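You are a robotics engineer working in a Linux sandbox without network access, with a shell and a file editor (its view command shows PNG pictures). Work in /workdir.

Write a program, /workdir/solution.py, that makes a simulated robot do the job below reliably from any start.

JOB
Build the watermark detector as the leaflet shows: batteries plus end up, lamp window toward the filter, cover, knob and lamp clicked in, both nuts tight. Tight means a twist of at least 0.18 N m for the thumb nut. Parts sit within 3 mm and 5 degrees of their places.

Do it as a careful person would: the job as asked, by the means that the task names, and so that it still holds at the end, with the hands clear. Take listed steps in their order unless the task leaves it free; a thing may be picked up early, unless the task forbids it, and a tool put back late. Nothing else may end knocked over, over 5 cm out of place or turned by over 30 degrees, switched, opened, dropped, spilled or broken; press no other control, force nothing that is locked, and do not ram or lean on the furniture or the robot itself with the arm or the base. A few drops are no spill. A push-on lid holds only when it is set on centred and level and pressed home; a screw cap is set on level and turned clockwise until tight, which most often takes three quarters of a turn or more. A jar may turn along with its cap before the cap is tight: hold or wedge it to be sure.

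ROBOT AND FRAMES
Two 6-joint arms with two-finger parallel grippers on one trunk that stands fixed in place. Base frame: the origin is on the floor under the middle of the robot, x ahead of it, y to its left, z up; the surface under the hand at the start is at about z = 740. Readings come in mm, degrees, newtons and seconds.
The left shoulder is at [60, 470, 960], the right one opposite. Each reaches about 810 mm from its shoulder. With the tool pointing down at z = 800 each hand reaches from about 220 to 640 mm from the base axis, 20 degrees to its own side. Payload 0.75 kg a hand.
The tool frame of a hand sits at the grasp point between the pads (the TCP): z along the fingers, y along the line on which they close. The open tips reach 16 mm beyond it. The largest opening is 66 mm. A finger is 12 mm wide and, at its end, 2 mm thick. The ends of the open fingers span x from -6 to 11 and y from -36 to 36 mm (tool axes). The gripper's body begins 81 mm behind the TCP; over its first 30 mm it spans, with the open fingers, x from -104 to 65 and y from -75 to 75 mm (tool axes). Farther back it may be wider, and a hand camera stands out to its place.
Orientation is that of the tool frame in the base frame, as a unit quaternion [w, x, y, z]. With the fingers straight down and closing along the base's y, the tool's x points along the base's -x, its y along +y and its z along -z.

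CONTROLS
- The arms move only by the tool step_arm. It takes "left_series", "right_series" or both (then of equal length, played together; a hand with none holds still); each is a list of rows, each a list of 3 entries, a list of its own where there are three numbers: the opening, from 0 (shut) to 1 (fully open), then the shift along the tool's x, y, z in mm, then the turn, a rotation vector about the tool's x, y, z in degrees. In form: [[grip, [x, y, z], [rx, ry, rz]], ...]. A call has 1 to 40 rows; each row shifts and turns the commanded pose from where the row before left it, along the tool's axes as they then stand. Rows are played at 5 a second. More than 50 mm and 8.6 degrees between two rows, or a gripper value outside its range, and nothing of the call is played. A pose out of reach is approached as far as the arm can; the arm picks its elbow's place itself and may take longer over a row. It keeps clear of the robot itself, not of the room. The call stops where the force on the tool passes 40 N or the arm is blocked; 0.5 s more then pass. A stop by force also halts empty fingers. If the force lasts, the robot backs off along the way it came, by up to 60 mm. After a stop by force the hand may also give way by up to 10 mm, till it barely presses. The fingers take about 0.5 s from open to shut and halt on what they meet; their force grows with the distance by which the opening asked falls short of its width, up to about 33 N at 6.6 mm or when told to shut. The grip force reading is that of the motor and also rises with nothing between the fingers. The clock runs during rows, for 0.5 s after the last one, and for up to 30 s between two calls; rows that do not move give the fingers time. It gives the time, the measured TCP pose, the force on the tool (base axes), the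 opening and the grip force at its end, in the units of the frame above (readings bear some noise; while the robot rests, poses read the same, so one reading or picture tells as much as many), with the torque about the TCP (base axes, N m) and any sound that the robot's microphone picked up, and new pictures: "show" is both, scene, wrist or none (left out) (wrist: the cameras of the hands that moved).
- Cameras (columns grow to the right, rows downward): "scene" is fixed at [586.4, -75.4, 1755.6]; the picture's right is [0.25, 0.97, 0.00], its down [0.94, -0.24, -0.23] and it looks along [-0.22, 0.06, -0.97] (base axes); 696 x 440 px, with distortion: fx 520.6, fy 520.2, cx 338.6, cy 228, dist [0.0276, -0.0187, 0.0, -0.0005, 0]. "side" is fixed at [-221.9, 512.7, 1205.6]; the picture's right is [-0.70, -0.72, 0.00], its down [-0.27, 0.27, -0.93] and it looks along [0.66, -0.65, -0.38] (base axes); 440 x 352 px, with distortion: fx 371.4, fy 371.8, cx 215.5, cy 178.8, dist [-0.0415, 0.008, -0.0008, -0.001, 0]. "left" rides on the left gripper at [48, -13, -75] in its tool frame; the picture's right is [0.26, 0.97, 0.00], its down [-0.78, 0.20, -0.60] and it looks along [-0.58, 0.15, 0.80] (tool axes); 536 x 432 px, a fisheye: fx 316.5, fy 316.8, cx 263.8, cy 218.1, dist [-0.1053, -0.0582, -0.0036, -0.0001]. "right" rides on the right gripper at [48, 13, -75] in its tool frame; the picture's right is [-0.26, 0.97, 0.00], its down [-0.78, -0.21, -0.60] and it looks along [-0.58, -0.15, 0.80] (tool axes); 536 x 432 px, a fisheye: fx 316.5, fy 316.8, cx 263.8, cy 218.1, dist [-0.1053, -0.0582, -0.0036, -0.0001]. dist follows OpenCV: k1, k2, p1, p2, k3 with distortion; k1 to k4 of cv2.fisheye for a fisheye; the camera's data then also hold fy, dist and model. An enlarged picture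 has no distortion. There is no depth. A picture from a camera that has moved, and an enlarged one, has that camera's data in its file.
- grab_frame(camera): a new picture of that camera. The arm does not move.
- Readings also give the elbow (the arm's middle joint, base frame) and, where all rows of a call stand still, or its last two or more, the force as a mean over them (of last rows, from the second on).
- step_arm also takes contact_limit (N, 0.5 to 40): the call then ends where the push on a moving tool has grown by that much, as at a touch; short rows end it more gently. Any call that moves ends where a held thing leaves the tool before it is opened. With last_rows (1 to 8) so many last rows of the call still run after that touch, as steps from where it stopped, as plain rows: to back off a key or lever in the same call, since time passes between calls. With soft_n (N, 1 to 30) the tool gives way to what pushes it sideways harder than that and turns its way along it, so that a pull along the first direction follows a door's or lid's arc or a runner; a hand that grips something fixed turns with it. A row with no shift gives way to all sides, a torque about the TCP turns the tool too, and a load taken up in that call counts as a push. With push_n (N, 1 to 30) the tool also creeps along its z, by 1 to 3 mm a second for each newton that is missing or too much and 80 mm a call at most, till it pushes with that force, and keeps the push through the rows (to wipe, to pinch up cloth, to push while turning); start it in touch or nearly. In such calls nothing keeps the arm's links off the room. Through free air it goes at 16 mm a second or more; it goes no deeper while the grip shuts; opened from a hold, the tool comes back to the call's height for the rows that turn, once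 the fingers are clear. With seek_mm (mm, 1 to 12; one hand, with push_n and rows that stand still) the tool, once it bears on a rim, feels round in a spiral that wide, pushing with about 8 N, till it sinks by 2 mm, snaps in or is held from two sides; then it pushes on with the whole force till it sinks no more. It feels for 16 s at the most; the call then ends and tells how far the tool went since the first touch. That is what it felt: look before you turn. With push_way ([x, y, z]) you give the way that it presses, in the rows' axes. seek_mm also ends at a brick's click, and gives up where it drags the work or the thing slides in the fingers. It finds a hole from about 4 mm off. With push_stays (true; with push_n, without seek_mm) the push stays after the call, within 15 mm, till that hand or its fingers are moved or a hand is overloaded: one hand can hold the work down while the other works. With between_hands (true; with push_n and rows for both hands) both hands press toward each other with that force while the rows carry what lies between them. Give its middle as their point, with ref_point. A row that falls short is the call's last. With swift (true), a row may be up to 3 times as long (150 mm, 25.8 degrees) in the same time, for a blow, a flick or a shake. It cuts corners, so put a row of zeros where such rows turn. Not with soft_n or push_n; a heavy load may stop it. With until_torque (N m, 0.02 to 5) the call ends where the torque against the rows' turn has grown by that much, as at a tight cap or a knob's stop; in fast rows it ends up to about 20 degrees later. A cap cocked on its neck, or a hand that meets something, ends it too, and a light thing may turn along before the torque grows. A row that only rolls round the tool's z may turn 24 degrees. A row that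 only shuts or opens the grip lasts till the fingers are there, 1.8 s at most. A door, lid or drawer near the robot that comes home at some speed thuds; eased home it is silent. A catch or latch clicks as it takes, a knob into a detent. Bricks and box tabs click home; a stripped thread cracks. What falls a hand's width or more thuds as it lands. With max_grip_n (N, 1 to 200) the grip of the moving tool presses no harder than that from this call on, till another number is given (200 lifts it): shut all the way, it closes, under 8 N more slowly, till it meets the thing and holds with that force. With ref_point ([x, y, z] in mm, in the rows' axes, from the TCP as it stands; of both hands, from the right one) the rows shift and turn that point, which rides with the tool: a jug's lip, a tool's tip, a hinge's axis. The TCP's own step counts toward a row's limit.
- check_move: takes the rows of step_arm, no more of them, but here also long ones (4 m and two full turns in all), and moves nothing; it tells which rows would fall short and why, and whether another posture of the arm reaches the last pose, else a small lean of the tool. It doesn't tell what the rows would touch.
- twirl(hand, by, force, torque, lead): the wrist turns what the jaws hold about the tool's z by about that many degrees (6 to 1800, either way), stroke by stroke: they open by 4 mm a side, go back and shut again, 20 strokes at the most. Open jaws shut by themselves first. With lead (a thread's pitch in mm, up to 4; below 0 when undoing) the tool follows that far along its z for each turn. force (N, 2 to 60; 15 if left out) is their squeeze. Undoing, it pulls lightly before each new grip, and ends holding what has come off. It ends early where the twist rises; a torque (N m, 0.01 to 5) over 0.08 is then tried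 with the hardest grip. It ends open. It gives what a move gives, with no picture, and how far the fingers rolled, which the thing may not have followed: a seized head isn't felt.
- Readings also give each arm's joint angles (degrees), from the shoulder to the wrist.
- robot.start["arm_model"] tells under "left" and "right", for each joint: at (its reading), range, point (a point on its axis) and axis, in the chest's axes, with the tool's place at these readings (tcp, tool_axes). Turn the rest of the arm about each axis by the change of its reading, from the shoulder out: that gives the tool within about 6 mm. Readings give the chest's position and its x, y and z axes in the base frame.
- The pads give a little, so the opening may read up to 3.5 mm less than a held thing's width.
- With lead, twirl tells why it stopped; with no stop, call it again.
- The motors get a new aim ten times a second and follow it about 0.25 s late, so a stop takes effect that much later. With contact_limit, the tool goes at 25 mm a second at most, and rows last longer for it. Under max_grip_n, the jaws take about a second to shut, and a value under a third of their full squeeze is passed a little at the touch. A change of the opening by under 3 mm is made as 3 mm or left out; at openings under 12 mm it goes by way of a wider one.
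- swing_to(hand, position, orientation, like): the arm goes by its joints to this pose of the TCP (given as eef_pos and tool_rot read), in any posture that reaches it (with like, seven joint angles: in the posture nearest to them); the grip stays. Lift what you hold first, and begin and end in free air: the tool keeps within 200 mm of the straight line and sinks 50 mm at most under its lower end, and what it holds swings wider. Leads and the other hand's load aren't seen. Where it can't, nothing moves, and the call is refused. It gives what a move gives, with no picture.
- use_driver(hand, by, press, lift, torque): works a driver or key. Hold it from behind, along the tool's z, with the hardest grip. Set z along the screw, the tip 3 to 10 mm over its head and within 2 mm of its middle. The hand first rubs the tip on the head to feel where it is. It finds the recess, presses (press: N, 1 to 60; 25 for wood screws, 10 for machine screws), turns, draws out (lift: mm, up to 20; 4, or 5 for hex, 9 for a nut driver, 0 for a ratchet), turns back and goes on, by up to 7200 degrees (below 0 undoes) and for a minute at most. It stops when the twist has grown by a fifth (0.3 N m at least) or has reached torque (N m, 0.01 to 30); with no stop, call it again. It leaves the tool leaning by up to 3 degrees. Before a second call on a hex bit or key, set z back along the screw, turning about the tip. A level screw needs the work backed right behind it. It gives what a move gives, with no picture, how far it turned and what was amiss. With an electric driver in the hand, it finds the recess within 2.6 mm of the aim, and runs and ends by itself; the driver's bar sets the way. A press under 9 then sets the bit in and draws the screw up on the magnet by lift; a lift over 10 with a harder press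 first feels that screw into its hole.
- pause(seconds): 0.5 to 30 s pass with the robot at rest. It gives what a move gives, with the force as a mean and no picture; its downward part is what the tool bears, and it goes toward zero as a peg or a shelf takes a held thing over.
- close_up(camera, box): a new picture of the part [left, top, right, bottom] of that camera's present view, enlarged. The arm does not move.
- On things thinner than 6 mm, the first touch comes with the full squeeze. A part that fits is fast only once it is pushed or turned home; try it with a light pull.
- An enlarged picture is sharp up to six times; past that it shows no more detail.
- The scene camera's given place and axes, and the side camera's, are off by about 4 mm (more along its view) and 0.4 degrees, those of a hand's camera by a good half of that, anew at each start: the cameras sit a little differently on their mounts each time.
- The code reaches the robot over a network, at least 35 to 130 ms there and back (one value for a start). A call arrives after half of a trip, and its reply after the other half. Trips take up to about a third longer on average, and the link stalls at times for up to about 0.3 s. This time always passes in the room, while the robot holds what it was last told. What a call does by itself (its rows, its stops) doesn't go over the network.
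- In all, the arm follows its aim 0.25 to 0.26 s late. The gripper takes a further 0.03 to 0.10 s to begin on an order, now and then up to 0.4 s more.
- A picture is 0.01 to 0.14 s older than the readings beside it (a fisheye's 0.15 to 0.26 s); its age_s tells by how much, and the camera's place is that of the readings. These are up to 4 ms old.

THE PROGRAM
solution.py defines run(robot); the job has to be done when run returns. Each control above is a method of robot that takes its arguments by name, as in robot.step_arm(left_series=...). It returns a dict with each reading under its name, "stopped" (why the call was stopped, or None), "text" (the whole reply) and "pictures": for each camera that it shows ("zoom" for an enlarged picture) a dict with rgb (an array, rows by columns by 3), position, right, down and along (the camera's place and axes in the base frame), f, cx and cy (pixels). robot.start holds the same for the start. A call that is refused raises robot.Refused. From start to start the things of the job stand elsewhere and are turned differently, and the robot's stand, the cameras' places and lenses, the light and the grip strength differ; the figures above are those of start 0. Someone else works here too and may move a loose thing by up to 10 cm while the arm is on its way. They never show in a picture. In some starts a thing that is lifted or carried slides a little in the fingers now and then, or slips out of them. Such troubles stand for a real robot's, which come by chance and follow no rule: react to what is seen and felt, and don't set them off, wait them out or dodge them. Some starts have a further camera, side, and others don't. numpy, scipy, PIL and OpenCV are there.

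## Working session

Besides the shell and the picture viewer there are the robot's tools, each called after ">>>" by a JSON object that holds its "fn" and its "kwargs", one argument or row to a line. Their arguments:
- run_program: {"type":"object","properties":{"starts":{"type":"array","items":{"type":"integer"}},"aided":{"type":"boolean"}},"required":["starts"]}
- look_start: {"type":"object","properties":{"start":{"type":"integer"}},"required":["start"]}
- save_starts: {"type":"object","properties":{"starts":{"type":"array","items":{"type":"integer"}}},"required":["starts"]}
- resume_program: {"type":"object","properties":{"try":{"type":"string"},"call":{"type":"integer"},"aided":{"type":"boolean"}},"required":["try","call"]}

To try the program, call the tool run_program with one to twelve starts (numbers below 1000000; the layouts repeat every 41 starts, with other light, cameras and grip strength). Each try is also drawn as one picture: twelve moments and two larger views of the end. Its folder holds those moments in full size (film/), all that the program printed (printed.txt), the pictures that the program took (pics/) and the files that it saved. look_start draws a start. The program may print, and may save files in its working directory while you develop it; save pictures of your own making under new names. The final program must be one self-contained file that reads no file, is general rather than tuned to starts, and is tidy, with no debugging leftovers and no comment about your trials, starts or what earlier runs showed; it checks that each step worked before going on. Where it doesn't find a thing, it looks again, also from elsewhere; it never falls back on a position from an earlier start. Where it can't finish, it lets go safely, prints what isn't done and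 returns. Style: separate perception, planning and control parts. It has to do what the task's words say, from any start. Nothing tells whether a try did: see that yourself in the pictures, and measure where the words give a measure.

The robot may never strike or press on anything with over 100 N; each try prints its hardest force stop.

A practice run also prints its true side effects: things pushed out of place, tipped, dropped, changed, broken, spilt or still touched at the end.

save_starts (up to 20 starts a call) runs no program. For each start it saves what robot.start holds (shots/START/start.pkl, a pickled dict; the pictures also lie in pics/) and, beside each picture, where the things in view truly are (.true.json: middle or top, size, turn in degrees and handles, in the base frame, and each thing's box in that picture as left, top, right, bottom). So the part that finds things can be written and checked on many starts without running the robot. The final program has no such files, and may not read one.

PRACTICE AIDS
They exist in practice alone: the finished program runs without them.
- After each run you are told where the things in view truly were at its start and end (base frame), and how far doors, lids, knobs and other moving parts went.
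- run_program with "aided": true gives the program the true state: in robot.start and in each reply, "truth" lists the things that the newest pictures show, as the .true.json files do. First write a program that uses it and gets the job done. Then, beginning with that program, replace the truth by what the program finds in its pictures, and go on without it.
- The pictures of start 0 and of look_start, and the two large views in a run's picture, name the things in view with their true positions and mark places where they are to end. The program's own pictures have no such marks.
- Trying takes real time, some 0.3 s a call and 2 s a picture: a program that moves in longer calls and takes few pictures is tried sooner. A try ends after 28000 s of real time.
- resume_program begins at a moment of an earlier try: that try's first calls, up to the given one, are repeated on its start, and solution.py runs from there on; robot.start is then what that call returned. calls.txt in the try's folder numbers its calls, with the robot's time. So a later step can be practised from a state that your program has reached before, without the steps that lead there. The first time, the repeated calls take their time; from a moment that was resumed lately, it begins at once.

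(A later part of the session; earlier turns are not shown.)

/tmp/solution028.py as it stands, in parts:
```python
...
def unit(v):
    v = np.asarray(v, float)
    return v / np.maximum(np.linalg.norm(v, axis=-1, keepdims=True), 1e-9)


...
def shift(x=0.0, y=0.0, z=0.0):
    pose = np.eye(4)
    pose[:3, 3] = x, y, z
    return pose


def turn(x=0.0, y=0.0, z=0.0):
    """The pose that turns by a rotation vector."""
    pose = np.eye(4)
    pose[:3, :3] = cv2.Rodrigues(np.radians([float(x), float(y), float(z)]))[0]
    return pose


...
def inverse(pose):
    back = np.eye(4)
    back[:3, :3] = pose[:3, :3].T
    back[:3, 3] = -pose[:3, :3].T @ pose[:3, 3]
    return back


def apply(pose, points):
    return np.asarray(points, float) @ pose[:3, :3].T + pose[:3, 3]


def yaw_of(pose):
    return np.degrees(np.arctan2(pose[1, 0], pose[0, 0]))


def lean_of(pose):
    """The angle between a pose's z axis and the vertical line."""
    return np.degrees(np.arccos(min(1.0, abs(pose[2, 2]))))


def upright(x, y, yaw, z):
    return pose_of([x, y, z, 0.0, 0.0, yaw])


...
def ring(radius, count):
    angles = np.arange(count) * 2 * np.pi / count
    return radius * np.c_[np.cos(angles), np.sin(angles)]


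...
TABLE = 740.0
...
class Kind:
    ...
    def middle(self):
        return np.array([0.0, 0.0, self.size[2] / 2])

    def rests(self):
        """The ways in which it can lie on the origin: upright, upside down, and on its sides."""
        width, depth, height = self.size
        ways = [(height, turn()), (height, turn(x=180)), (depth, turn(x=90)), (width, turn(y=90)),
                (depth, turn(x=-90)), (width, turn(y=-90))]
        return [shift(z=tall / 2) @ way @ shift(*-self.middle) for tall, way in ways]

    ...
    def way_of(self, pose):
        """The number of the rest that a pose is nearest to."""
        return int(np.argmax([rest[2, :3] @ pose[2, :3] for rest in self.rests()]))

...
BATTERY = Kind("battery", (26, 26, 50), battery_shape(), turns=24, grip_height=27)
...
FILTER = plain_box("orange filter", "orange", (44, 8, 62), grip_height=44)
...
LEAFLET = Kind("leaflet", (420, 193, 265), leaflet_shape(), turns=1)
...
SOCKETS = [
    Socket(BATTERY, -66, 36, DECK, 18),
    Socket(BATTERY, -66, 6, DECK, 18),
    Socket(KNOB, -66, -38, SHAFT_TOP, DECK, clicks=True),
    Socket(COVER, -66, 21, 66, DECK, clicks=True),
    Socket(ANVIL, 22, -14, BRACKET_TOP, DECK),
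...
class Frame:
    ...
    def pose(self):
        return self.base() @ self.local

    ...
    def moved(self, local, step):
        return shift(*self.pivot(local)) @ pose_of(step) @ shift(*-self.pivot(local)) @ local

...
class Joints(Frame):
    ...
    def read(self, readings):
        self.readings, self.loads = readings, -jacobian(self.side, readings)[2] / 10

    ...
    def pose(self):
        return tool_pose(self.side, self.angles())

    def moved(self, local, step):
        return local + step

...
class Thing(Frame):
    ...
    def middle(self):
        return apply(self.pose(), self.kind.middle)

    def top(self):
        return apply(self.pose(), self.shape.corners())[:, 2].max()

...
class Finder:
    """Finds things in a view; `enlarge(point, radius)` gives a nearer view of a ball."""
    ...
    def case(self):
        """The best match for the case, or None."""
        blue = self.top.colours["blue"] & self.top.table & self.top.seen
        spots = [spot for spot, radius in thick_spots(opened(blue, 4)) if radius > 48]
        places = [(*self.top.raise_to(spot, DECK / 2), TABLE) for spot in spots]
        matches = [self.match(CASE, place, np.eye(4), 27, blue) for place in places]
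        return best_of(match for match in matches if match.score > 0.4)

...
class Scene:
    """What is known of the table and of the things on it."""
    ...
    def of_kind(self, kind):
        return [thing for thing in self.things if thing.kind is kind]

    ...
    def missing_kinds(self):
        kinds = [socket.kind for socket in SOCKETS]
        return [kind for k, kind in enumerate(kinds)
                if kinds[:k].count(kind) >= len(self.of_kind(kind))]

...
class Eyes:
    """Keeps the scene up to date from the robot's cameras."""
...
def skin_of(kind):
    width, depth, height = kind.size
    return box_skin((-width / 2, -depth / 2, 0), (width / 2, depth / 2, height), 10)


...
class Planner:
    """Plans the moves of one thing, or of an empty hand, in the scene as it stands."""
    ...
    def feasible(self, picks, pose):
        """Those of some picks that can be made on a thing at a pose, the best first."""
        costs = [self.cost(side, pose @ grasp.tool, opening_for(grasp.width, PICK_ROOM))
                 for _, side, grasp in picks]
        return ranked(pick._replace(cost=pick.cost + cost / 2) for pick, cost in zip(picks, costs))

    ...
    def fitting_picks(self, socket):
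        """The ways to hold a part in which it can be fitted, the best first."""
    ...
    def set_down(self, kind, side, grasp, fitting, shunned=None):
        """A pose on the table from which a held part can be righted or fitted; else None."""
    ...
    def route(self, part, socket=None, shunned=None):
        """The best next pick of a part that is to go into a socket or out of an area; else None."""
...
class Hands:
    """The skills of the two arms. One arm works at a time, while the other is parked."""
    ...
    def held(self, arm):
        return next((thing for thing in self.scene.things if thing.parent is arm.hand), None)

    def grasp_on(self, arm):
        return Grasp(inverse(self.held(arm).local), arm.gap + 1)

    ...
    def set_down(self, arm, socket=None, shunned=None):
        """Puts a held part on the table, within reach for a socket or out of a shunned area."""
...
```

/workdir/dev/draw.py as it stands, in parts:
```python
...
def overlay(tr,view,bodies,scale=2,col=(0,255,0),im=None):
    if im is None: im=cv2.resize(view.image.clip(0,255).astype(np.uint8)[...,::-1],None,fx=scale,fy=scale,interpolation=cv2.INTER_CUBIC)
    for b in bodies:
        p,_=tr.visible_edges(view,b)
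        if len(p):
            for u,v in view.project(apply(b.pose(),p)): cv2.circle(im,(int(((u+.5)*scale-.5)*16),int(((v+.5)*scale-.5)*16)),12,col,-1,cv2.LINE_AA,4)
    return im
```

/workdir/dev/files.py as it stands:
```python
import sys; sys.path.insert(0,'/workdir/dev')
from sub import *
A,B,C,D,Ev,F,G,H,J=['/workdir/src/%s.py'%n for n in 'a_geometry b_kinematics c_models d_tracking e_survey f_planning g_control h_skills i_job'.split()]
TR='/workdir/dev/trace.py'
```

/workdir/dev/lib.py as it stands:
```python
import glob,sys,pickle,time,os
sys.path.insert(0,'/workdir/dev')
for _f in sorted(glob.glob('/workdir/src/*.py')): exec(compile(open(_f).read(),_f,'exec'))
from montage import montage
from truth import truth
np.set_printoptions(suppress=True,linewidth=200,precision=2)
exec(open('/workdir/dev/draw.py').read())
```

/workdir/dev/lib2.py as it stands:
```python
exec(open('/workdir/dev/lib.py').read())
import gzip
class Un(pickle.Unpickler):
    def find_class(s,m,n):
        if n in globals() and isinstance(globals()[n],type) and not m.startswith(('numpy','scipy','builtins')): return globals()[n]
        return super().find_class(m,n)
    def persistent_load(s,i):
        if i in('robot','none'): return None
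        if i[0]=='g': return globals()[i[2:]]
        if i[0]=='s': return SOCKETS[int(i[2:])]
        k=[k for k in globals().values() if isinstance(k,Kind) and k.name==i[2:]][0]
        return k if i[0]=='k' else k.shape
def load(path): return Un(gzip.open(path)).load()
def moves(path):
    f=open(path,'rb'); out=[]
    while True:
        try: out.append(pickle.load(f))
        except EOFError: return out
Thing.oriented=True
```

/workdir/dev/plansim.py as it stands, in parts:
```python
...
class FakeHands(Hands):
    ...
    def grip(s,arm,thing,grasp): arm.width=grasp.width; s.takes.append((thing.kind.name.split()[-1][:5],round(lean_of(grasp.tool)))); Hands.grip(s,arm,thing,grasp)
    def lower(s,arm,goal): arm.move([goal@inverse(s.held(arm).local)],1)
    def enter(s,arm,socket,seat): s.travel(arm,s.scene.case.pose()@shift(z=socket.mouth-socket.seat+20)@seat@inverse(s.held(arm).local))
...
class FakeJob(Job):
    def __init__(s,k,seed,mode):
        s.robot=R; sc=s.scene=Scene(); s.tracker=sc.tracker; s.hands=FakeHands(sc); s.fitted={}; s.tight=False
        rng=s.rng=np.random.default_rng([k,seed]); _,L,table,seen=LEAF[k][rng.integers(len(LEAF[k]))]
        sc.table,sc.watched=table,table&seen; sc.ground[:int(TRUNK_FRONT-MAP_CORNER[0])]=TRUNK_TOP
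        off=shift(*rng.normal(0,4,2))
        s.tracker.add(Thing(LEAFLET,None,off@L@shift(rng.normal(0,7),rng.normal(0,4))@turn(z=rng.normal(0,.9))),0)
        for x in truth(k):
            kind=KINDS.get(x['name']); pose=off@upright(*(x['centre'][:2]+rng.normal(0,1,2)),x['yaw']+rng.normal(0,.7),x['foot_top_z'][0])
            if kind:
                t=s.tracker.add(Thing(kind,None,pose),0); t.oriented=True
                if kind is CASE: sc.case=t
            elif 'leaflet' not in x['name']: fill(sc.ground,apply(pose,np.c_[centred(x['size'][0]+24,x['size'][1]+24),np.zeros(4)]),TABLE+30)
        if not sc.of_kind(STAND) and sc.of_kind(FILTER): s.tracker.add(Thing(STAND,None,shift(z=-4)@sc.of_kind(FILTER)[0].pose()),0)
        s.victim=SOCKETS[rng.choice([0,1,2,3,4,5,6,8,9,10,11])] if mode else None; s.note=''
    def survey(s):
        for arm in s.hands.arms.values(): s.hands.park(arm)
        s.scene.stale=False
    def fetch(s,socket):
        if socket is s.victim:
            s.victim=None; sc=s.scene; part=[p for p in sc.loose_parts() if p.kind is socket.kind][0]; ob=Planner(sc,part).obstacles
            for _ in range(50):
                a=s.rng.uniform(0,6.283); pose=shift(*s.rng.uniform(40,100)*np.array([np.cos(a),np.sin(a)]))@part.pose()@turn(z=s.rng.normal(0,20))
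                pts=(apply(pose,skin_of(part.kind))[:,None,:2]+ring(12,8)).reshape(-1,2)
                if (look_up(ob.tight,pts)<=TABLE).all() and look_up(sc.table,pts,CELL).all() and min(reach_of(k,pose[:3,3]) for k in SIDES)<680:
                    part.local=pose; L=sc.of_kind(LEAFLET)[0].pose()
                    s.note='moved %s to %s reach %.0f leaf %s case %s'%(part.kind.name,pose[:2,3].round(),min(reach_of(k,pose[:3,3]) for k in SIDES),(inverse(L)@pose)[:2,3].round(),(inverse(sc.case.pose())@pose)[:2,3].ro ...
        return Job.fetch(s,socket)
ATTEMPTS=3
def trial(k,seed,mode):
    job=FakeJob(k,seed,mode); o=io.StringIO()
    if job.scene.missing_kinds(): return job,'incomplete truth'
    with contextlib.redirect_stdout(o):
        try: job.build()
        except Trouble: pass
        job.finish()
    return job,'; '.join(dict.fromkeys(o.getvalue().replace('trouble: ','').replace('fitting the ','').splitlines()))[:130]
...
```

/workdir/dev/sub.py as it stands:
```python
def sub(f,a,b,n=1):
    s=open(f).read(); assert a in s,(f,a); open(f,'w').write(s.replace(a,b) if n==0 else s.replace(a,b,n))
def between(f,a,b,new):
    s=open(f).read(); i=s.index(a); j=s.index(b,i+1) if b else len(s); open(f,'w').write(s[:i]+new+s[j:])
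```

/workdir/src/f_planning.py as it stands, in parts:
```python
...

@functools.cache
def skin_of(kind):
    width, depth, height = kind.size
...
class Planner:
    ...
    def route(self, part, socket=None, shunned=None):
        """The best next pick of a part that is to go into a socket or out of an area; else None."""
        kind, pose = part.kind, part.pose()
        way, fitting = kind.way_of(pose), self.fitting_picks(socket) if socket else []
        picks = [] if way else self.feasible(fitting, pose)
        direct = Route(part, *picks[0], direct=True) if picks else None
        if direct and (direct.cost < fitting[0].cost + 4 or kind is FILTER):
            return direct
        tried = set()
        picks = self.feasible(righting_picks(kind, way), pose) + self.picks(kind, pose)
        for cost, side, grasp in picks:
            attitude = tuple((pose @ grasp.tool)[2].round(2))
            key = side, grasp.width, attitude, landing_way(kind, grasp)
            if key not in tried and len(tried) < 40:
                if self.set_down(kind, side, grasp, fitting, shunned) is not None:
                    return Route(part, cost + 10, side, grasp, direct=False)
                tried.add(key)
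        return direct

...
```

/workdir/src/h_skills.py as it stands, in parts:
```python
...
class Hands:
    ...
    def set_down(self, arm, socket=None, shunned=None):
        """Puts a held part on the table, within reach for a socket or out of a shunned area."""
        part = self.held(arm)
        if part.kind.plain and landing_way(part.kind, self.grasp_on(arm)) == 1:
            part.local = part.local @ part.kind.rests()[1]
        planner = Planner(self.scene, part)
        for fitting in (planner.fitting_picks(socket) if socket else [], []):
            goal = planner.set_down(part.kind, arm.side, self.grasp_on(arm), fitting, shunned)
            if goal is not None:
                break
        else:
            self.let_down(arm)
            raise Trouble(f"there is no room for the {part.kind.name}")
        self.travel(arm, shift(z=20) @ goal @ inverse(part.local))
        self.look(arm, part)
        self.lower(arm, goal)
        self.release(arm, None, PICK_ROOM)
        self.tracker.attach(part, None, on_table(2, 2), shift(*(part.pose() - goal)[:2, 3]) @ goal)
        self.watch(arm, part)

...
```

```bash
cd /workdir; export OMP_NUM_THREADS=1 OPENBLAS_NUM_THREADS=1; cat > dev/plandbg.py <<'E'
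"""plandbg.py srcdir mode seed layout"""
exec(open('/workdir/dev/plansim.py').read().split("if __name__")[0])
ATTEMPTS=1
def wrapf(cls,name,fmt):
    f=getattr(cls,name)
    def g(s,*a,**k):
        t=time.time(); r=f(s,*a,**k); o=fmt(s,r,*a,**k)
        if o: print(name,'%.1fs'%(time.time()-t),o,file=sys.stderr)
        return r
    setattr(cls,name,g)
def sh(k): return k.name.split()[-1][:5]
def fit3(s,socket): return [(p.side[0],round(float(p.cost),1),round(lean_of(p.grasp.tool)),round(p.grasp.width)) for p in s.fitting_picks(socket)[:4]] if socket else ''
wrapf(Planner,'route',lambda s,r,p,socket=None,shunned=None:(not r or not r.direct or '-v' in sys.argv) and '%s at %s yaw %.0f -> %s fitting %s'%(sh(p.kind),p.middle()[:2].round(),yaw_of(p.pose()),r and (r.side,round(float(r.cost),1),r.direct,round(lean_of(r.grasp.tool))),fit3(s,socket)))
wrapf(Planner,'station',lambda s,r,*a:'%s %s case %s %.0f'%(r[0],[sh(p.kind) for p in r[1]],s.scene.case.pose()[:2,3],yaw_of(s.scene.case.pose())))
wrapf(Planner,'entry',lambda s,r,side,g,socket,slack=0:slack and '%s %s %.1f'%(sh(socket.kind),side,r[0]))
job,r=trial(int(sys.argv[4]),int(sys.argv[3]),int(sys.argv[2])); print(r,job.hands.takes)
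E
python3 dev/plandbg.py /tmp/src028 1 3 21; python3 dev/plandbg.py /tmp/src028 1 0 23
```

```text
the battery cover cannot be taken as it must be held; not done: battery cover, anvil plate, stamp carrier, acrylic block, orange f [('bridg', 0), ('case', 0), ('batte', 30), ('batte', 10), ('batte', 0), ('batte', 10), ('knob', 0), ('knob', 0), ('cover', 0), ('cover', 0), ('cover', 0), ('cover', 0), ('cover', 0), ('cover', 0), ('cover', 0)]
the stamp carrier cannot be taken as it must be held; not done: stamp carrier, acrylic block, orange filter, plug-in lamp, pressur [('case', 0), ('nut', 30), ('batte', 0), ('batte', 0), ('knob', 0), ('cover', 0), ('plate', 0), ('plate', 10), ('block', 0), ('carri', 45), ('carri', 0), ('carri', 0), ('carri', 0), ('carri', 0), ('carri', 0)]station 0.8s [-110.   20.] ['bridg'] case [463.4  -65.01] 82
route 0.1s bridg at [ 308. -166.] yaw -47 -> ('right', 10.0, False, 0) fitting 
station 0.7s [-110.   20.] [] case [463.4  -65.01] 82
route 0.6s batte at [598. -34.] yaw -128 -> ('right', 12.4, False, 30) fitting [('r', 0.0, 0, 26), ('r', 0.0, 0, 26), ('r', 0.0, 0, 26), ('r', 0.0, 0, 26)]
route 9.8s cover at [456. 159.] yaw -77 -> ('left', 10.0, False, 0) fitting [('r', 0.0, 0, 34), ('r', 0.0, 0, 34), ('r', 0.5, 10, 34), ('r', 0.5, 10, 34)]
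route 0.4s nut at [372.  83.] yaw 0 -> ('left', 10.0, False, 0) fitting [('r', 0.0, 0, 27), ('r', 0.0, 0, 27), ('r', 0.0, 0, 27), ('r', 0.0, 0, 27)]
route 0.3s nut at [317. 196.] yaw 30 -> ('left', 10.0, False, 0) fitting [('r', 0.0, 0, 27), ('r', 0.0, 0, 27), ('r', 0.0, 0, 27), ('r', 0.0, 0, 27)]
entry 0.0s batte right 0.0
route 0.4s batte at [358. 143.] yaw 155 -> ('left', 10.0, False, 0) fitting [('r', 0.0, 0, 26), ('r', 0.0, 0, 26), ('r', 0.0, 0, 26), ('r', 0.0, 0, 26)]
entry 0.0s batte right 0.0
route 0.4s knob at [453.  92.] yaw -15 -> ('left', 10.0, False, 0) fitting [('r', 0.0, 0, 22), ('r', 0.0, 0, 22), ('r', 0.0, 0, 22), ('r', 0.0, 0, 22)]
entry 0.0s knob right 0.0
route 8.2s cover at [456. 159.] yaw -77 -> ('left', 10.0, False, 0) fitting [('r', 0.0, 0, 34), ('r', 0.0, 0, 34), ('r', 0.5, 10, 34), ('r', 0.5, 10, 34)]
route 6.5s cover at [428. 164.] yaw -135 -> ('left', 10.0, False, 0) fitting [('r', 0.0, 0, 34), ('r', 0.0, 0, 34), ('r', 0.5, 10, 34), ('r', 0.5, 10, 34)]
route 6.9s cover at [428. 164.] yaw -135 -> ('left', 10.0, False, 0) fitting [('r', 0.0, 0, 34), ('r', 0.0, 0, 34), ('r', 0.5, 10, 34), ('r', 0.5, 10, 34)]
route 7.8s cover at [428. 164.] yaw -135 -> ('left', 10.0, False, 0) fitting [('r', 0.0, 0, 34), ('r', 0.0, 0, 34), ('r', 0.5, 10, 34), ('r', 0.5, 10, 34)]
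route 7.9s cover at [428. 164.] yaw -135 -> ('left', 10.0, False, 0) fitting [('r', 0.0, 0, 34), ('r', 0.0, 0, 34), ('r', 0.5, 10, 34), ('r', 0.5, 10, 34)]
route 8.2s cover at [428. 164.] yaw -135 -> ('left', 10.0, False, 0) fitting [('r', 0.0, 0, 34), ('r', 0.0, 0, 34), ('r', 0.5, 10, 34), ('r', 0.5, 10, 34)]
route 7.5s cover at [428. 164.] yaw -135 -> ('left', 10.0, False, 0) fitting [('r', 0.0, 0, 34), ('r', 0.0, 0, 34), ('r', 0.5, 10, 34), ('r', 0.5, 10, 34)]
station 0.5s [-20.  30.] [] case [418.78  40.37] 14
route 0.2s plate at [ 371. -209.] yaw 120 -> ('right', 10.0, False, 0) fitting [('l', 0.0, 0, 44), ('l', 0.0, 0, 44), ('l', 0.5, 10, 44), ('l', 0.5, 10, 44)]
route 0.2s carri at [631. -71.] yaw 158 -> None fitting [('l', 0.0, 0, 44), ('l', 0.0, 0, 44), ('l', 0.5, 10, 44), ('l', 0.5, 10, 44)]
route 0.2s block at [ 543. -138.] yaw 80 -> ('right', 10.0, False, 0) fitting [('l', 0.0, 0, 44), ('l', 0.0, 0, 44), ('l', 0.5, 10, 44), ('l', 0.5, 10, 44)]
route 0.3s bridg at [ 634. -238.] yaw -78 -> ('right', 12.6, False, 10) fitting [('l', 0.0, 0, 44), ('l', 0.0, 0, 44), ('l', 0.5, 10, 44), ('l', 0.5, 10, 44)]
route 0.4s nut at [ 562. -219.] yaw -109 -> ('right', 10.0, False, 0) fitting [('l', 0.0, 0, 27), ('l', 0.0, 0, 27), ('l', 0.0, 0, 27), ('l', 0.0, 0, 27)]
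route 0.2s nut at [577.  33.] yaw 138 -> ('left', 12.3, False, 30) fitting [('l', 0.0, 0, 27), ('l', 0.0, 0, 27), ('l', 0.0, 0, 27), ('l', 0.0, 0, 27)]
route 0.2s nut at [ 562. -219.] yaw -109 -> ('right', 10.0, False, 0) fitting [('l', 0.0, 0, 27), ('l', 0.0, 0, 27), ('l', 0.0, 0, 27), ('l', 0.0, 0, 27)]
entry 0.0s batte left 0.0
entry 0.0s batte left 0.0
entry 0.0s knob left 0.0
entry 0.0s cover left 0.0
route 0.2s plate at [ 371. -209.] yaw 120 -> ('right', 10.0, False, 0) fitting [('l', 0.0, 0, 44), ('l', 0.0, 0, 44), ('l', 0.5, 10, 44), ('l', 0.5, 10, 44)]
entry 0.0s plate left 0.0
route 0.2s carri at [631. -71.] yaw 158 -> None fitting [('l', 0.0, 0, 44), ('l', 0.0, 0, 44), ('l', 0.5, 10, 44), ('l', 0.5, 10, 44)]
route 0.0s block at [ 543. -138.] yaw 80 -> ('right', 10.0, False, 0) fitting 
route 7.3s carri at [631. -71.] yaw 158 -> ('right', 16.9, False, 45) fitting [('l', 0.0, 0, 44), ('l', 0.0, 0, 44), ('l', 0.5, 10, 44), ('l', 0.5, 10, 44)]
route 8.8s carri at [ 428. -148.] yaw -165 -> ('right', 10.0, False, 0) fitting [('l', 0.0, 0, 44), ('l', 0.0, 0, 44), ('l', 0.5, 10, 44), ('l', 0.5, 10, 44)]
route 9.5s carri at [ 428. -148.] yaw -135 -> ('right', 10.0, False, 0) fitting [('l', 0.0, 0, 44), ('l', 0.0, 0, 44), ('l', 0.5, 10, 44), ('l', 0.5, 10, 44)]
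route 9.7s carri at [ 428. -148.] yaw -135 -> ('right', 10.0, False, 0) fitting [('l', 0.0, 0, 44), ('l', 0.0, 0, 44), ('l', 0.5, 10, 44), ('l', 0.5, 10, 44)]
route 11.0s carri at [ 428. -148.] yaw -135 -> ('right', 10.0, False, 0) fitting [('l', 0.0, 0, 44), ('l', 0.0, 0, 44), ('l', 0.5, 10, 44), ('l', 0.5, 10, 44)]
route 9.2s carri at [ 428. -148.] yaw -135 -> ('right', 10.0, False, 0) fitting [('l', 0.0, 0, 44), ('l', 0.0, 0, 44), ('l', 0.5, 10, 44), ('l', 0.5, 10, 44)]
```

```bash
cd /workdir; kill -- -$(cat /tmp/bash_jobs.1000/c3f09ccd5805/pid) 2>/dev/null; cat /tmp/ps_a.txt /tmp/ps_b.txt | wc -l; cat /tmp/ps_a.txt /tmp/ps_b.txt | grep -v "maxlean [0-9]* the nuts take"
python3 - <<'E'
exec(open('/workdir/dev/files.py').read())
sub(F,'''@functools.cache
def grasps_of(''','''def favourites(picks):
    """Those of some ranked picks that are hardly worse than the best."""
    return [pick for pick in picks if pick.cost < picks[0].cost + 2.5]


@functools.cache
def grasps_of(''')
sub(F,'''        tried = set()
        picks = self.feasible(righting''','''        tried, retakes = set(), favourites(fitting) if direct else fitting
        picks = self.feasible(righting''')
sub(F,"if self.set_down(kind, side, grasp, fitting, shunned) is not None:","if self.set_down(kind, side, grasp, retakes, shunned) is not None:")
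sub(H,'''        for fitting in (planner.fitting_picks(socket) if socket else [], []):
            goal = planner.set_down(part.kind, arm.side, self.grasp_on(arm), fitting, shunned)
''','''        fitting = planner.fitting_picks(socket) if socket else []
        for retakes in (favourites(fitting), fitting, []):
            goal = planner.set_down(part.kind, arm.side, self.grasp_on(arm), retakes, shunned)
''')
E
export OMP_NUM_THREADS=1 OPENBLAS_NUM_THREADS=1; (python3 dev/plandbg.py /workdir/src 1 3 21 2>&1 | cut -c1-110 > /tmp/d1.txt & python3 dev/plandbg.py /workdir/src 1 0 23 2>&1 | cut -c1-110 > /tmp/d2.txt; wait); tail -n +11 /tmp/d1.txt; tail -n +14 /tmp/d2.txt
```

```text
109
21 1 349s takes 28 maxlean 30 the battery cover cannot be taken as it must be held; not done: battery cover, anvil plate, stamp carrier, acrylic block, orange f moved battery to [285. 124.] reach 412 leaf [-233. -362.] case [157.  72.]
21 3 365s takes 29 maxlean 30 the battery cover cannot be taken as it must be held; not done: battery cover, anvil plate, stamp carrier, acrylic block, orange f 
23 0 236s takes 29 maxlean 45 the stamp carrier cannot be taken as it must be held; not done: stamp carrier, acrylic block, orange filter, plug-in lamp, pressur 
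23 2 78s takes 28 maxlean 35 the anvil plate cannot be taken as it must be held; not done: anvil plate, stamp carrier, acrylic block, orange filter, plug-in la moved battery to [387. 186.] reach 433 leaf [-196. -320.] case [ 27. 119.]
entry 0.0s batte right 0.0
route 0.5s knob at [453.  92.] yaw -15 -> ('left', 10.0, False, 0) fitting [('r', 0.0, 0, 22), ('r', 0.0, 0, 2
entry 0.0s knob right 0.0
route 0.1s cover at [456. 159.] yaw -77 -> ('left', 10.0, False, 0) fitting [('r', 0.0, 0, 34), ('r', 0.0, 0, 
entry 0.0s cover right 0.0
entry 0.0s plate right 0.0
entry 0.0s carri right 0.0
entry 0.0s block right 0.0
entry 0.0s filte left 0.0
entry 0.0s lamp left 0.0
entry 0.0s bridg right 0.0
route 0.2s nut at [372.  83.] yaw 0 -> ('left', 10.0, False, 0) fitting [('r', 0.0, 0, 27), ('r', 0.0, 0, 27),
route 0.2s nut at [317. 196.] yaw 30 -> ('left', 10.0, False, 0) fitting [('r', 0.0, 0, 27), ('r', 0.0, 0, 27)
route 0.3s nut at [372.  83.] yaw 0 -> ('left', 10.0, False, 0) fitting [('r', 0.0, 0, 27), ('r', 0.0, 0, 27),
entry 0.0s nut right 0.0
entry 0.0s nut left 0.0
the nuts take twists of 0.30 and 0.30 N m; the detector is built [('bridg', 0), ('case', 0), ('batte', 30), ('
entry 0.0s plate left 0.0
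route 0.2s carri at [631. -71.] yaw 158 -> None fitting [('l', 0.0, 0, 44), ('l', 0.0, 0, 44), ('l', 0.5, 10, 
route 0.0s block at [ 543. -138.] yaw 80 -> ('right', 10.0, False, 0) fitting 
route 8.1s carri at [631. -71.] yaw 158 -> ('right', 16.9, False, 45) fitting [('l', 0.0, 0, 44), ('l', 0.0, 0
entry 0.0s carri left 0.0
entry 0.0s block left 0.0
entry 0.0s filte left 0.0
entry 0.0s lamp left 0.6
route 3.4s bridg at [ 634. -238.] yaw -78 -> ('right', 12.6, False, 10) fitting [('l', 0.0, 0, 44), ('l', 0.0,
entry 0.0s bridg left 0.0
route 0.2s nut at [ 562. -219.] yaw -109 -> ('right', 10.0, False, 0) fitting [('l', 0.0, 0, 27), ('l', 0.0, 0
entry 0.0s nut left 0.0
route 0.2s nut at [ 562. -219.] yaw -109 -> ('right', 10.0, False, 0) fitting [('l', 0.0, 0, 27), ('l', 0.0, 0
entry 0.0s nut left 0.0
the nuts take twists of 0.30 and 0.30 N m; the detector is built [('case', 0), ('nut', 30), ('batte', 0), ('ba
```

```bash
cd /workdir; cat src/a_geometry.py; export OMP_NUM_THREADS=1 OPENBLAS_NUM_THREADS=1; python3 -m cProfile -s tottime dev/plansim.py /workdir/src 1 0:1 20 5 | head -30
```

```text
"""Builds the watermark detector with two soft arms, guided by edge models of its parts.

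Lengths are in mm and angles in degrees. A pose is a 4 x 4 matrix, and a thing's own frame
has its origin in the middle of its foot, with z up.
"""
import functools
import itertools
from dataclasses import dataclass
from typing import NamedTuple

import cv2
import numpy as np
from scipy.linalg import block_diag
from scipy.spatial import ConvexHull
from scipy.spatial.transform import Rotation


class Trouble(Exception):
    """A step did not go as it should."""


# ======================================================================================
# Geometry
# ======================================================================================


def unit(v):
    v = np.asarray(v, float)
    return v / np.maximum(np.linalg.norm(v, axis=-1, keepdims=True), 1e-9)


def wrap(angle, period=360.0):
    return (angle + period / 2) % period - period / 2


def shift(x=0.0, y=0.0, z=0.0):
    pose = np.eye(4)
    pose[:3, 3] = x, y, z
    return pose


def turn(x=0.0, y=0.0, z=0.0):
    """The pose that turns by a rotation vector."""
    pose = np.eye(4)
    pose[:3, :3] = cv2.Rodrigues(np.radians([float(x), float(y), float(z)]))[0]
    return pose


def pose_of(six):
    """A pose from a shift and a rotation vector."""
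    pose = turn(*six[3:])
    pose[:3, 3] = six[:3]
    return pose


def six_of(pose):
    """The shift and the rotation vector of a pose."""
    return np.r_[pose[:3, 3], np.degrees(cv2.Rodrigues(pose[:3, :3].copy())[0].ravel())]


def inverse(pose):
    back = np.eye(4)
    back[:3, :3] = pose[:3, :3].T
    back[:3, 3] = -pose[:3, :3].T @ pose[:3, 3]
    return back


def apply(pose, points):
    return np.asarray(points, float) @ pose[:3, :3].T + pose[:3, 3]


def yaw_of(pose):
    return np.degrees(np.arctan2(pose[1, 0], pose[0, 0]))


def lean_of(pose):
    """The angle between a pose's z axis and the vertical line."""
    return np.degrees(np.arccos(min(1.0, abs(pose[2, 2]))))


def upright(x, y, yaw, z):
    return pose_of([x, y, z, 0.0, 0.0, yaw])


def lattice(*axes):
    """All the points that have one coordinate from each of some lists."""
    return np.array(list(itertools.product(*axes)), float)


def in_steps(stops, stride):
    """Points on the straight lines through some stops, a stride apart at the most."""
    return np.concatenate([np.linspace(a, b, 2 + int(abs(a - b).max() / stride))
                           for a, b in itertools.pairwise(stops)])


def ring(radius, count):
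    angles = np.arange(count) * 2 * np.pi / count
    return radius * np.c_[np.cos(angles), np.sin(angles)]


20 0 13s takes 18 maxlean 20 the nuts take twists of 0.30 and 0.30 N m; the detector is built moved battery cover to [400. 382.] reach 351 leaf [-446. -109.] case [218.  86.]
5 0 18s takes 19 maxlean 22 the nuts take twists of 0.30 and 0.30 N m; the detector is built moved pressure bridge to [ 322. -226.] reach 359 leaf [ 200. -367.] case [ 198. -133.]
         15369825 function calls (15348444 primitive calls) in 31.825 seconds

   Ordered by: internal time

   ncalls  tottime  percall  cumtime  percall filename:lineno(function)
    91231    3.646    0.000    9.938    0.000 b_kinematics.py:38(joint_angles)
   320296    2.744    0.000    2.744    0.000 {Rodrigues}
   136338    1.894    0.000    2.643    0.000 _index_tricks_impl.py:344(__getitem__)
    71081    1.596    0.000    2.949    0.000 e_survey.py:17(look_up)
   319995    1.586    0.000    5.405    0.000 a_geometry.py:42(turn)
   382992    1.488    0.000    2.474    0.000 _linalg.py:2623(norm)
   325320    1.368    0.000    1.726    0.000 _methods.py:98(_clip)
      302    1.352    0.004    3.863    0.013 f_planning.py:65(__init__)
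   654498    1.234    0.000    1.234    0.000 {method 'reduce' of 'numpy.ufunc' objects}
   470497    1.124    0.000    1.586    0.000 _twodim_base_impl.py:176(eye)
   100082    1.013    0.000    1.053    0.000 a_geometry.py:68(apply)
   380870    0.875    0.000    3.387    0.000 f_planning.py:58(reach_of)
      302    0.821    0.003    0.821    0.003 {dilate}
   101136    0.560    0.000    4.975    0.000 f_planning.py:186(serving_cost)
    31793    0.514    0.000    0.514    0.000 f_planning.py:45(fingers_at)
    16959    0.427    0.000    2.174    0.000 b_kinematics.py:15(joint_frames)
    72838    0.416    0.000    8.681    0.000 b_kinematics.py:54(joint_margin)
     2571    0.401    0.000    0.404    0.000 numeric.py:98(zeros_like)
   475381    0.332    0.000    0.332    0.000 {built-in method numpy.zeros}
   674988    0.304    0.000    0.304    0.000 {built-in method numpy.array}
   182676    0.289    0.000    1.336    0.000 fromnumeric.py:2241(clip)
  1362131    0.281    0.000    0.284    0.000 {built-in method builtins.isinstance}
    88761    0.277    0.000    0.736    0.000 _methods.py:117(_mean)
```

```bash
cd /workdir; python3 - <<'E'
exec(open('/workdir/dev/files.py').read())
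P='/workdir/dev/plansim.py'
sub(P,'''pose=shift(*s.rng.uniform(40,100)*np.array([np.cos(a),np.sin(a)]))@part.pose()@turn(z=s.rng.normal(0,20))
                pts=(apply(pose,skin_of(part.kind))[:,None,:2]+ring(12,8)).reshape(-1,2)
''','''pose=shift(*s.rng.uniform(40,100)*np.array([np.cos(a),np.sin(a)]))@part.pose()@turn(z=s.rng.normal(0,20))
                if drop:
                    at=part.pose()[:2,3]+s.rng.uniform()*(sc.case.pose()-part.pose())[:2,3]+s.rng.normal(0,20,2); rests=part.kind.rests()
                    rest=rests[s.rng.integers(len(rests))]
                    if min(part.kind.size)<15 and part.kind is not FILTER and abs(rest[2,2])<.5: continue
                    pose=upright(*at,s.rng.uniform(0,360),TABLE)@rest
                pts=(apply(pose,skin_of(part.kind))[:,None,:2]+ring(3 if drop else 12,8)).reshape(-1,2)
''')
sub(P,'''        if socket is s.victim:
            s.victim=None; sc''','''        if socket in s.victims:
            drop=s.victims.pop(socket); sc''')
sub(P,"s.victim=SOCKETS[rng.choice([0,1,2,3,4,5,6,8,9,10,11])] if mode else None; s.note=''","s.victims={SOCKETS[rng.choice([0,1,2,3,4,5,6,8,9,10,11])]:0} if mode else {}; s.note=''; s.hands.rng=rng\n        if mode>1: s.victims[SOCKETS[rng.integers(12)]]=1")
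sub(P,"s.note='moved %s to %s reach %.0f leaf %s case %s'%(part.kind.name,","s.note+='| %s %s to %s reach %.0f leaf %s case %s '%('drop%d'%part.kind.way_of(pose) if drop else 'moved',part.kind.name,")
sub(P,"    def lower(s,arm,goal)","""    def set_down(s,arm,*a):
        part=s.held(arm); Hands.set_down(s,arm,*a); part.local=part.moved(part.local,s.rng.normal(0,1,6)*[1.5,1.5,0,0,0,1.5])
    def slide_case(s,step):
        Hands.slide_case(s,step); c=s.scene.case; c.local=c.moved(c.local,s.rng.normal(0,1,6)*[2,2,0,0,0,1]-np.r_[6*unit(step),0,0,0,0])
    def lower(s,arm,goal)""")
sub(P,"[:130]","[:130].replace('the nuts take twists of 0.30 and 0.30 N m; the detector is built','OK')")
E
rm -rf /tmp/srcA; cp -r src /tmp/srcA
export OMP_NUM_THREADS=1 OPENBLAS_NUM_THREADS=1; (python3 dev/plansim.py /tmp/srcA 2 0:5 $(seq 0 2 39) > /tmp/ps_a.txt 2>&1 &  python3 dev/plansim.py /tmp/srcA 2 0:5 $(seq 1 2 39) > /tmp/ps_b.txt 2>&1; wait); cat /tmp/ps_a.txt /tmp/ps_b.txt | wc -l
```

```text
Still running in the background as job /tmp/bash_jobs.1000/fab1bd7b4aac (pid 31124).
```

```bash
sleep 560; cd /workdir; cat /tmp/ps_a.txt /tmp/ps_b.txt | wc -l; cat /tmp/ps_a.txt /tmp/ps_b.txt | grep -v "maxlean [0-9]* OK"
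```

```text
200
4 1 5s takes 3 maxlean 35 no hand can clear the way; not done: battery, dimmer knob, battery cover, anvil plate, stamp carrier, acrylic block, orange filter | drop5 battery to [538. -16.] reach 659 leaf [ -46. -145.] case [-133.   97.] 
8 4 13s takes 19 maxlean 20 the right arm has no free path; OK | moved anvil plate to [558. -97.] reach 623 leaf [  49. -127.] case [-164.   61.] | drop0 acrylic block to [ 420. -286.] reach 404 leaf [ 205. -301.] case [ 33. 188.] 
10 4 11s takes 6 maxlean 20 no hand can clear the way; not done: battery cover, anvil plate, stamp carrier, acrylic block, orange filter, plug-in lamp, pressu | moved battery cover to [687. 283.] reach 654 leaf [-266.   78.] case [340. -72.] 
9 1 7s takes 7 maxlean 35 no hand can clear the way; not done: dimmer knob, battery cover, anvil plate, stamp carrier, acrylic block, orange filter, plug-in | drop4 dimmer knob to [510. -73.] reach 600 leaf [ -61. -171.] case [-126.   60.] 
33 0 75s takes 30 maxlean 90 the stamp carrier cannot be taken as it must be held; not done: stamp carrier, acrylic block, orange filter, plug-in lamp, pressur | drop1 stamp carrier to [ 390. -174.] reach 444 leaf [  75. -269.] case [141. 137.] 
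```

```bash
cd /workdir; export OMP_NUM_THREADS=1 OPENBLAS_NUM_THREADS=1; cat > dev/replay1.py <<'E'
"""first survey of a clean run, from its saved pictures"""
exec(open('/workdir/dev/lib2.py').read())
import json
from PIL import Image
def pic(f):
    c=json.load(open(f[:-4]+'.json')); c['rgb']=np.array(Image.open(f).convert('RGB')); return c
def first_survey(d):
    num=lambda f:int(f.split('/')[-1].split('_')[0])
    Z=iter(sorted(glob.glob(d+'/pics/*_zoom.png'),key=num)); S=iter(sorted(glob.glob(d+'/pics/*_scene.png'),key=num))
    class R:
        start={'pictures':{'scene':pic(next(S))}}
        def grab_frame(camera): return {'pictures':{'scene':pic(next(S))}}
        def close_up(camera,box): return {'pictures':{'zoom':pic(next(Z))}}
    sc=Scene(); e=Eyes(R,sc); e.survey(); return sc,e
if __name__=='__main__':
    sc,e=first_survey(sys.argv[1]); L=sc.of_kind(LEAFLET)[0]
    for part in sc.of_kind(BATTERY):
        pl=Planner(sc,part); r=pl.route(part,SOCKETS[1]); print(part.middle(),apply(inverse(L.pose()),part.middle()),r and (r.side,r.cost,r.direct,lean_of(r.grasp.tool)),len(pl.picks(BATTERY,part.pose())))
        if part.middle()[0]>600:
            cv2.imwrite('view/map.png',((pl.obstacles.tight-TABLE)*2.5).clip(0,255).astype(np.uint8)[::-1,::-1][100:850,150:1150])
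            for dx in (-8,-4,0,4,8,12): print(dx,[len(pl.picks(BATTERY,shift(dx,dy)@part.pose())) for dy in (-16,-12,-8,-4,0,4,8)])
E
python3 dev/replay1.py runs/028_start184 & python3 dev/plandbg.py /workdir/src 2 0 33 2>&1 | cut -c1-100 | tail -12 > /tmp/d1.txt; wait; cat /tmp/d1.txt
```

```text
[291.16 -29.1  765.  ] [ -74.92 -299.63   25.  ] ('left', np.float64(1.46042716179393e-06), True, np.float64(0.0)) 289
[766.17 233.75 765.  ] [-219.61  223.61   25.  ] None 0
-8 [0, 0, 0, 0, 0, 0, 0]
-4 [0, 0, 0, 0, 0, 0, 0]
0 [0, 0, 0, 0, 0, 0, 0]
4 [0, 0, 0, 0, 0, 0, 0]
8 [0, 0, 0, 0, 0, 0, 0]
12 [0, 0, 0, 0, 0, 0, 0]
entry 0.0s batte left 0.0
entry 0.0s knob left 0.0
entry 0.0s cover left 0.0
entry 0.0s plate right 0.0
route 0.1s carri at [ 390. -174.] yaw -69 -> ('right', 11.8, False, 36) fitting [('r', 0.0, 0, 44), 
route 2.0s carri at [ 415. -138.] yaw 47 -> ('right', 10.0, False, 90) fitting [('r', 0.0, 0, 44), (
route 2.1s carri at [ 419. -137.] yaw 29 -> ('right', 10.0, False, 90) fitting [('r', 0.0, 0, 44), (
route 2.6s carri at [ 416. -138.] yaw 29 -> ('right', 10.0, False, 90) fitting [('r', 0.0, 0, 44), (
route 3.6s carri at [ 415. -135.] yaw 28 -> ('right', 10.0, False, 90) fitting [('r', 0.0, 0, 44), (
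route 3.6s carri at [ 417. -136.] yaw 27 -> ('right', 10.0, False, 90) fitting [('r', 0.0, 0, 44), (
route 3.3s carri at [ 416. -137.] yaw 31 -> ('right', 10.0, False, 90) fitting [('r', 0.0, 0, 44), (
the stamp carrier cannot be taken as it must be held; not done: stamp carrier, acrylic block, orange
```

View /workdir/view/map.png

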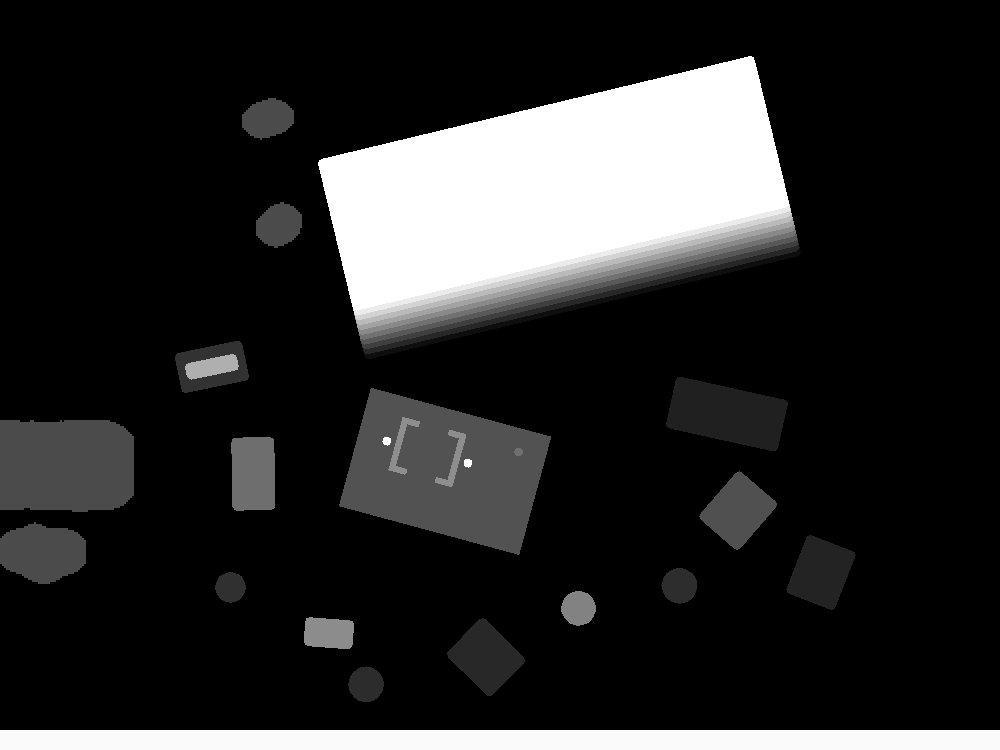

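```bash
cd /workdir; export OMP_NUM_THREADS=1 OPENBLAS_NUM_THREADS=1; cat > /tmp/a.py <<'E'
exec(open('/workdir/dev/replay1.py').read().split("if __name__")[0])
_m=Finder.matches_at
def m(s,spot,area,strange,tumbled):
    r=list(_m(s,spot,area,strange,tumbled)); print(spot.round(),area and round(area),[(x.kind.name.split()[-1][:5],round(float(x.score),2),x.pose[:2,3].round().tolist()) for x in sorted(r,key=lambda x:-x.score)[:3]]); global FF,ST; FF=s; ST=globals().get('ST',strange); return r
Finder.matches_at=m
_s=Eyes.survey
def sv(s):
    r=_s(s); print('doubtful',[(p.kind.name,p.middle()) for p in r]); return r
Eyes.survey=sv
sc,e=first_survey(sys.argv[1])
im=overlay(sc.tracker,e.overview,sc.things,2.0)
st=cv2.cvtColor((ST*200+FF.top.table*FF.top.seen*50).astype(np.uint8)[::-1,::-1],cv2.COLOR_GRAY2BGR)
cv2.imwrite('view/map.png',np.hstack([im[50:600,500:1150],st]))
E
python3 /tmp/a.py runs/028_start184
```

```text
[290. -25.] 688 [('batte', 0.86, [291.0, -29.0]), ('knob', 0.41, [288.0, -27.0]), ('nut', 0.31, [290.0, -25.0])]
[241.  65.] 2430 [('plate', 0.84, [242.0, 64.0]), ('block', 0.31, [244.0, 60.0]), ('carri', 0.3, [242.0, 64.0])]
[427. 305.] 3362 [('cover', 1.0, [426.0, 296.0]), ('plate', 0.4, [423.0, 301.0]), ('block', 0.2, [421.0, 295.0])]
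[264. 236.] 982 [('lamp', 0.97, [267.0, 221.0]), ('batte', 0.23, [266.0, 216.0]), ('filte', 0.2, [273.0, 218.0])]
[215. 187.] 730 [('nut', 0.97, [215.0, 184.0]), ('batte', 0.44, [218.0, 175.0]), ('lamp', 0.37, [207.0, 183.0])]
[312. 323.] 390 [('knob', 0.9, [313.0, 319.0]), ('batte', 0.3, [311.0, 309.0]), ('nut', 0.22, [311.0, 317.0])]
[ 314. -129.] 608 [('nut', 1.0, [314.0, -130.0]), ('batte', 0.38, [314.0, -131.0]), ('lamp', 0.33, [309.0, -121.0])]
[536. 347.] 806 [('filte', 0.92, [533.0, 337.0]), ('nut', 0.2, [523.0, 353.0]), ('batte', 0.18, [533.0, 329.0])]
[ 486. -177.] 5428 [('bridg', 1.0, [485.0, -178.0])]
[ 389. -188.] 2620 [('block', 0.98, [389.0, -189.0]), ('plate', 0.75, [389.0, -189.0]), ('carri', 0.26, [389.0, -189.0])]
[675. 270.] 346 [('nut', 0.48, [678.0, 271.0]), ('knob', 0.14, [686.0, 281.0])]
[788. 251.] 1242 [('batte', 0.48, [767.0, 234.0]), ('lamp', 0.38, [769.0, 244.0]), ('knob', 0.25, [775.0, 261.0])]
[ 326. -271.] 3260 [('carri', 0.94, [327.0, -271.0]), ('plate', 0.37, [327.0, -271.0]), ('block', 0.34, [327.0, -270.0])]
[434. 506.] 10208 []
[349. 506.] 2080 [('filte', 0.41, [342.0, 495.0]), ('lamp', 0.29, [348.0, 495.0]), ('cover', 0.25, [351.0, 489.0])]
[464. 655.] 5358 [('bridg', 0.4, [455.0, 662.0]), ('block', 0.29, [465.0, 636.0])]
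[379. 654.] 5670 [('bridg', 0.27, [368.0, 663.0])]
[300. 651.] 3108 [('filte', 0.35, [299.0, 640.0]), ('lamp', 0.32, [293.0, 644.0]), ('cover', 0.28, [303.0, 644.0])]
[589. 671.] 2262 [('block', 0.55, [584.0, 675.0]), ('lamp', 0.45, [574.0, 663.0]), ('plate', 0.33, [582.0, 675.0])]
doubtful []
```

View /workdir/view/map.png

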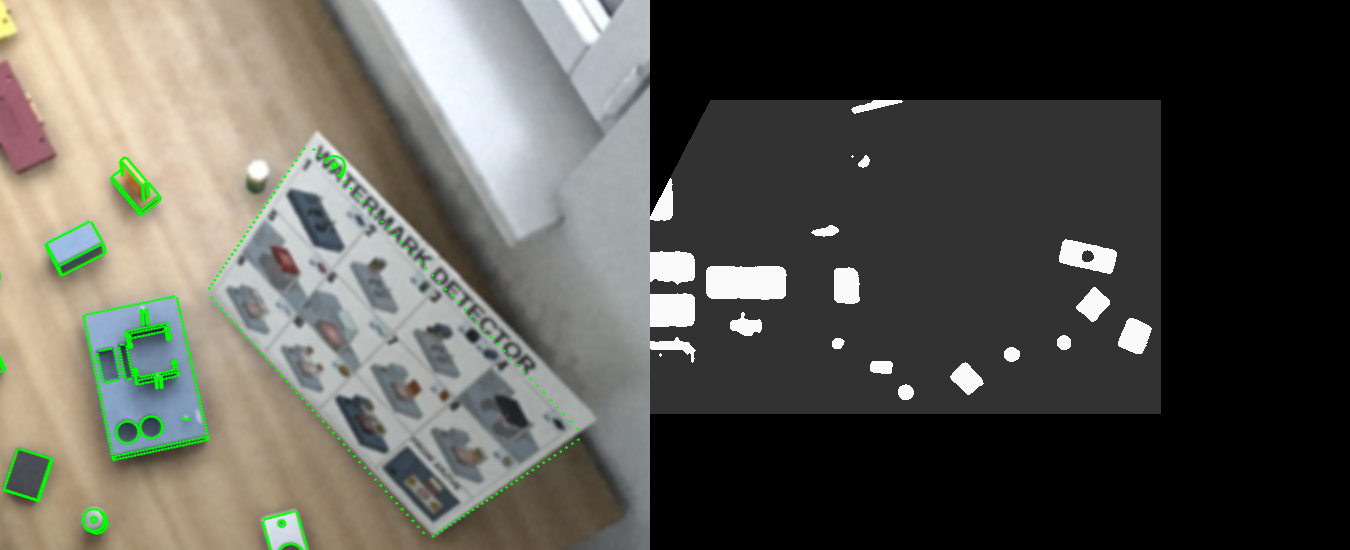

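```bash
cd /workdir; for f in runs/02[2-7]_start*/out.txt; do awk -v f=$(basename $(dirname $f)) '$1<45 && /adopt/ {print f, $0}' $f; done | cut -c1-90; ls runs/02[2-7]_start*/out.txt | wc -l; export OMP_NUM_THREADS=1 OPENBLAS_NUM_THREADS=1; cat > dev/scores1.py <<'E'
exec(open('/workdir/dev/replay1.py').read().split("if __name__")[0]); cv2.setNumThreads(1)
_a=Finder.adopt
def a(s,m): SC.append((round(float(m.score),2),m.kind.name.split()[-1][:5])); return _a(s,m)
Finder.adopt=a
for d in sys.argv[1:]:
    SC=[]
    try: sc,e=first_survey(d); print(d,sorted(SC)[:3],[k.name for k in sc.missing_kinds()],flush=True)
    except Exception as x: print(d,'ERR',repr(x))
E
(python3 dev/scores1.py runs/028_start{40,140,151,162,173} & python3 dev/scores1.py runs/028_start{195,206,217,228}; wait)
```

```text
022_start14   15     4s   adopt plate 0.70
022_start17   11     4s   adopt carri 0.74
022_start17   11     4s   adopt filte 0.67
022_start19   11     3s   adopt carri 0.74
022_start20   13     4s   adopt batte 0.75
022_start22   14     4s   adopt filte 0.73
023_start24   13     3s   adopt carri 0.74
023_start26   14     5s   adopt carri 0.73
023_start26   14     5s   adopt filte 0.59
023_start27    9     4s   adopt filte 0.68
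023_start28   13     4s   adopt batte 0.73
023_start31   16     4s   adopt filte 0.74
025_start26   14     5s   adopt carri 0.74  tilt 0 z 745
025_start26   14     5s   adopt filte 0.59  tilt 0 z 775
025_start28   13     4s   adopt batte 0.73  tilt 0 z 765
025_start31   16     4s   adopt filte 0.73  tilt 0 z 775
026_start26   14     5s   adopt carri 0.74  tilt 0 z 745
026_start26   14     5s   adopt filte 0.54  tilt 0 z 775
026_start28   13     4s   adopt batte 0.73  tilt 0 z 765
026_start31   16     4s   adopt filte 0.73  tilt 0 z 775
027_start119   17     4s   adopt batte 0.75  tilt 0 z 765
027_start36   13     4s   adopt plate 0.74  tilt 0 z 746
027_start38   14     4s   adopt filte 0.74  tilt 0 z 775
027_start52   11     3s   adopt carri 0.71  tilt 0 z 745
027_start86   15     4s   adopt plate 0.73  tilt 0 z 746
027_start86   15     4s   adopt batte 0.72  tilt 0 z 765
46
runs/028_start195 [(0.82, 'filte'), (0.83, 'cover'), (0.87, 'block')] []
runs/028_start40 [(0.71, 'plate'), (0.75, 'batte'), (0.78, 'lamp')] []
runs/028_start206 [(0.82, 'nut'), (0.83, 'carri'), (0.84, 'cover')] []
runs/028_start140 [(0.73, 'filte'), (0.84, 'batte'), (0.84, 'block')] []
runs/028_start217 [(0.76, 'filte'), (0.86, 'batte'), (0.89, 'plate')] []
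runs/028_start151 [(0.48, 'plate'), (0.85, 'filte'), (0.89, 'batte')] []
runs/028_start228 [(0.75, 'plate'), (0.83, 'carri'), (0.87, 'nut')] []
runs/028_start162 [(0.69, 'knob'), (0.84, 'carri'), (0.87, 'filte')] []
runs/028_start173 [(0.74, 'plate'), (0.81, 'cover'), (0.86, 'carri')] []
```

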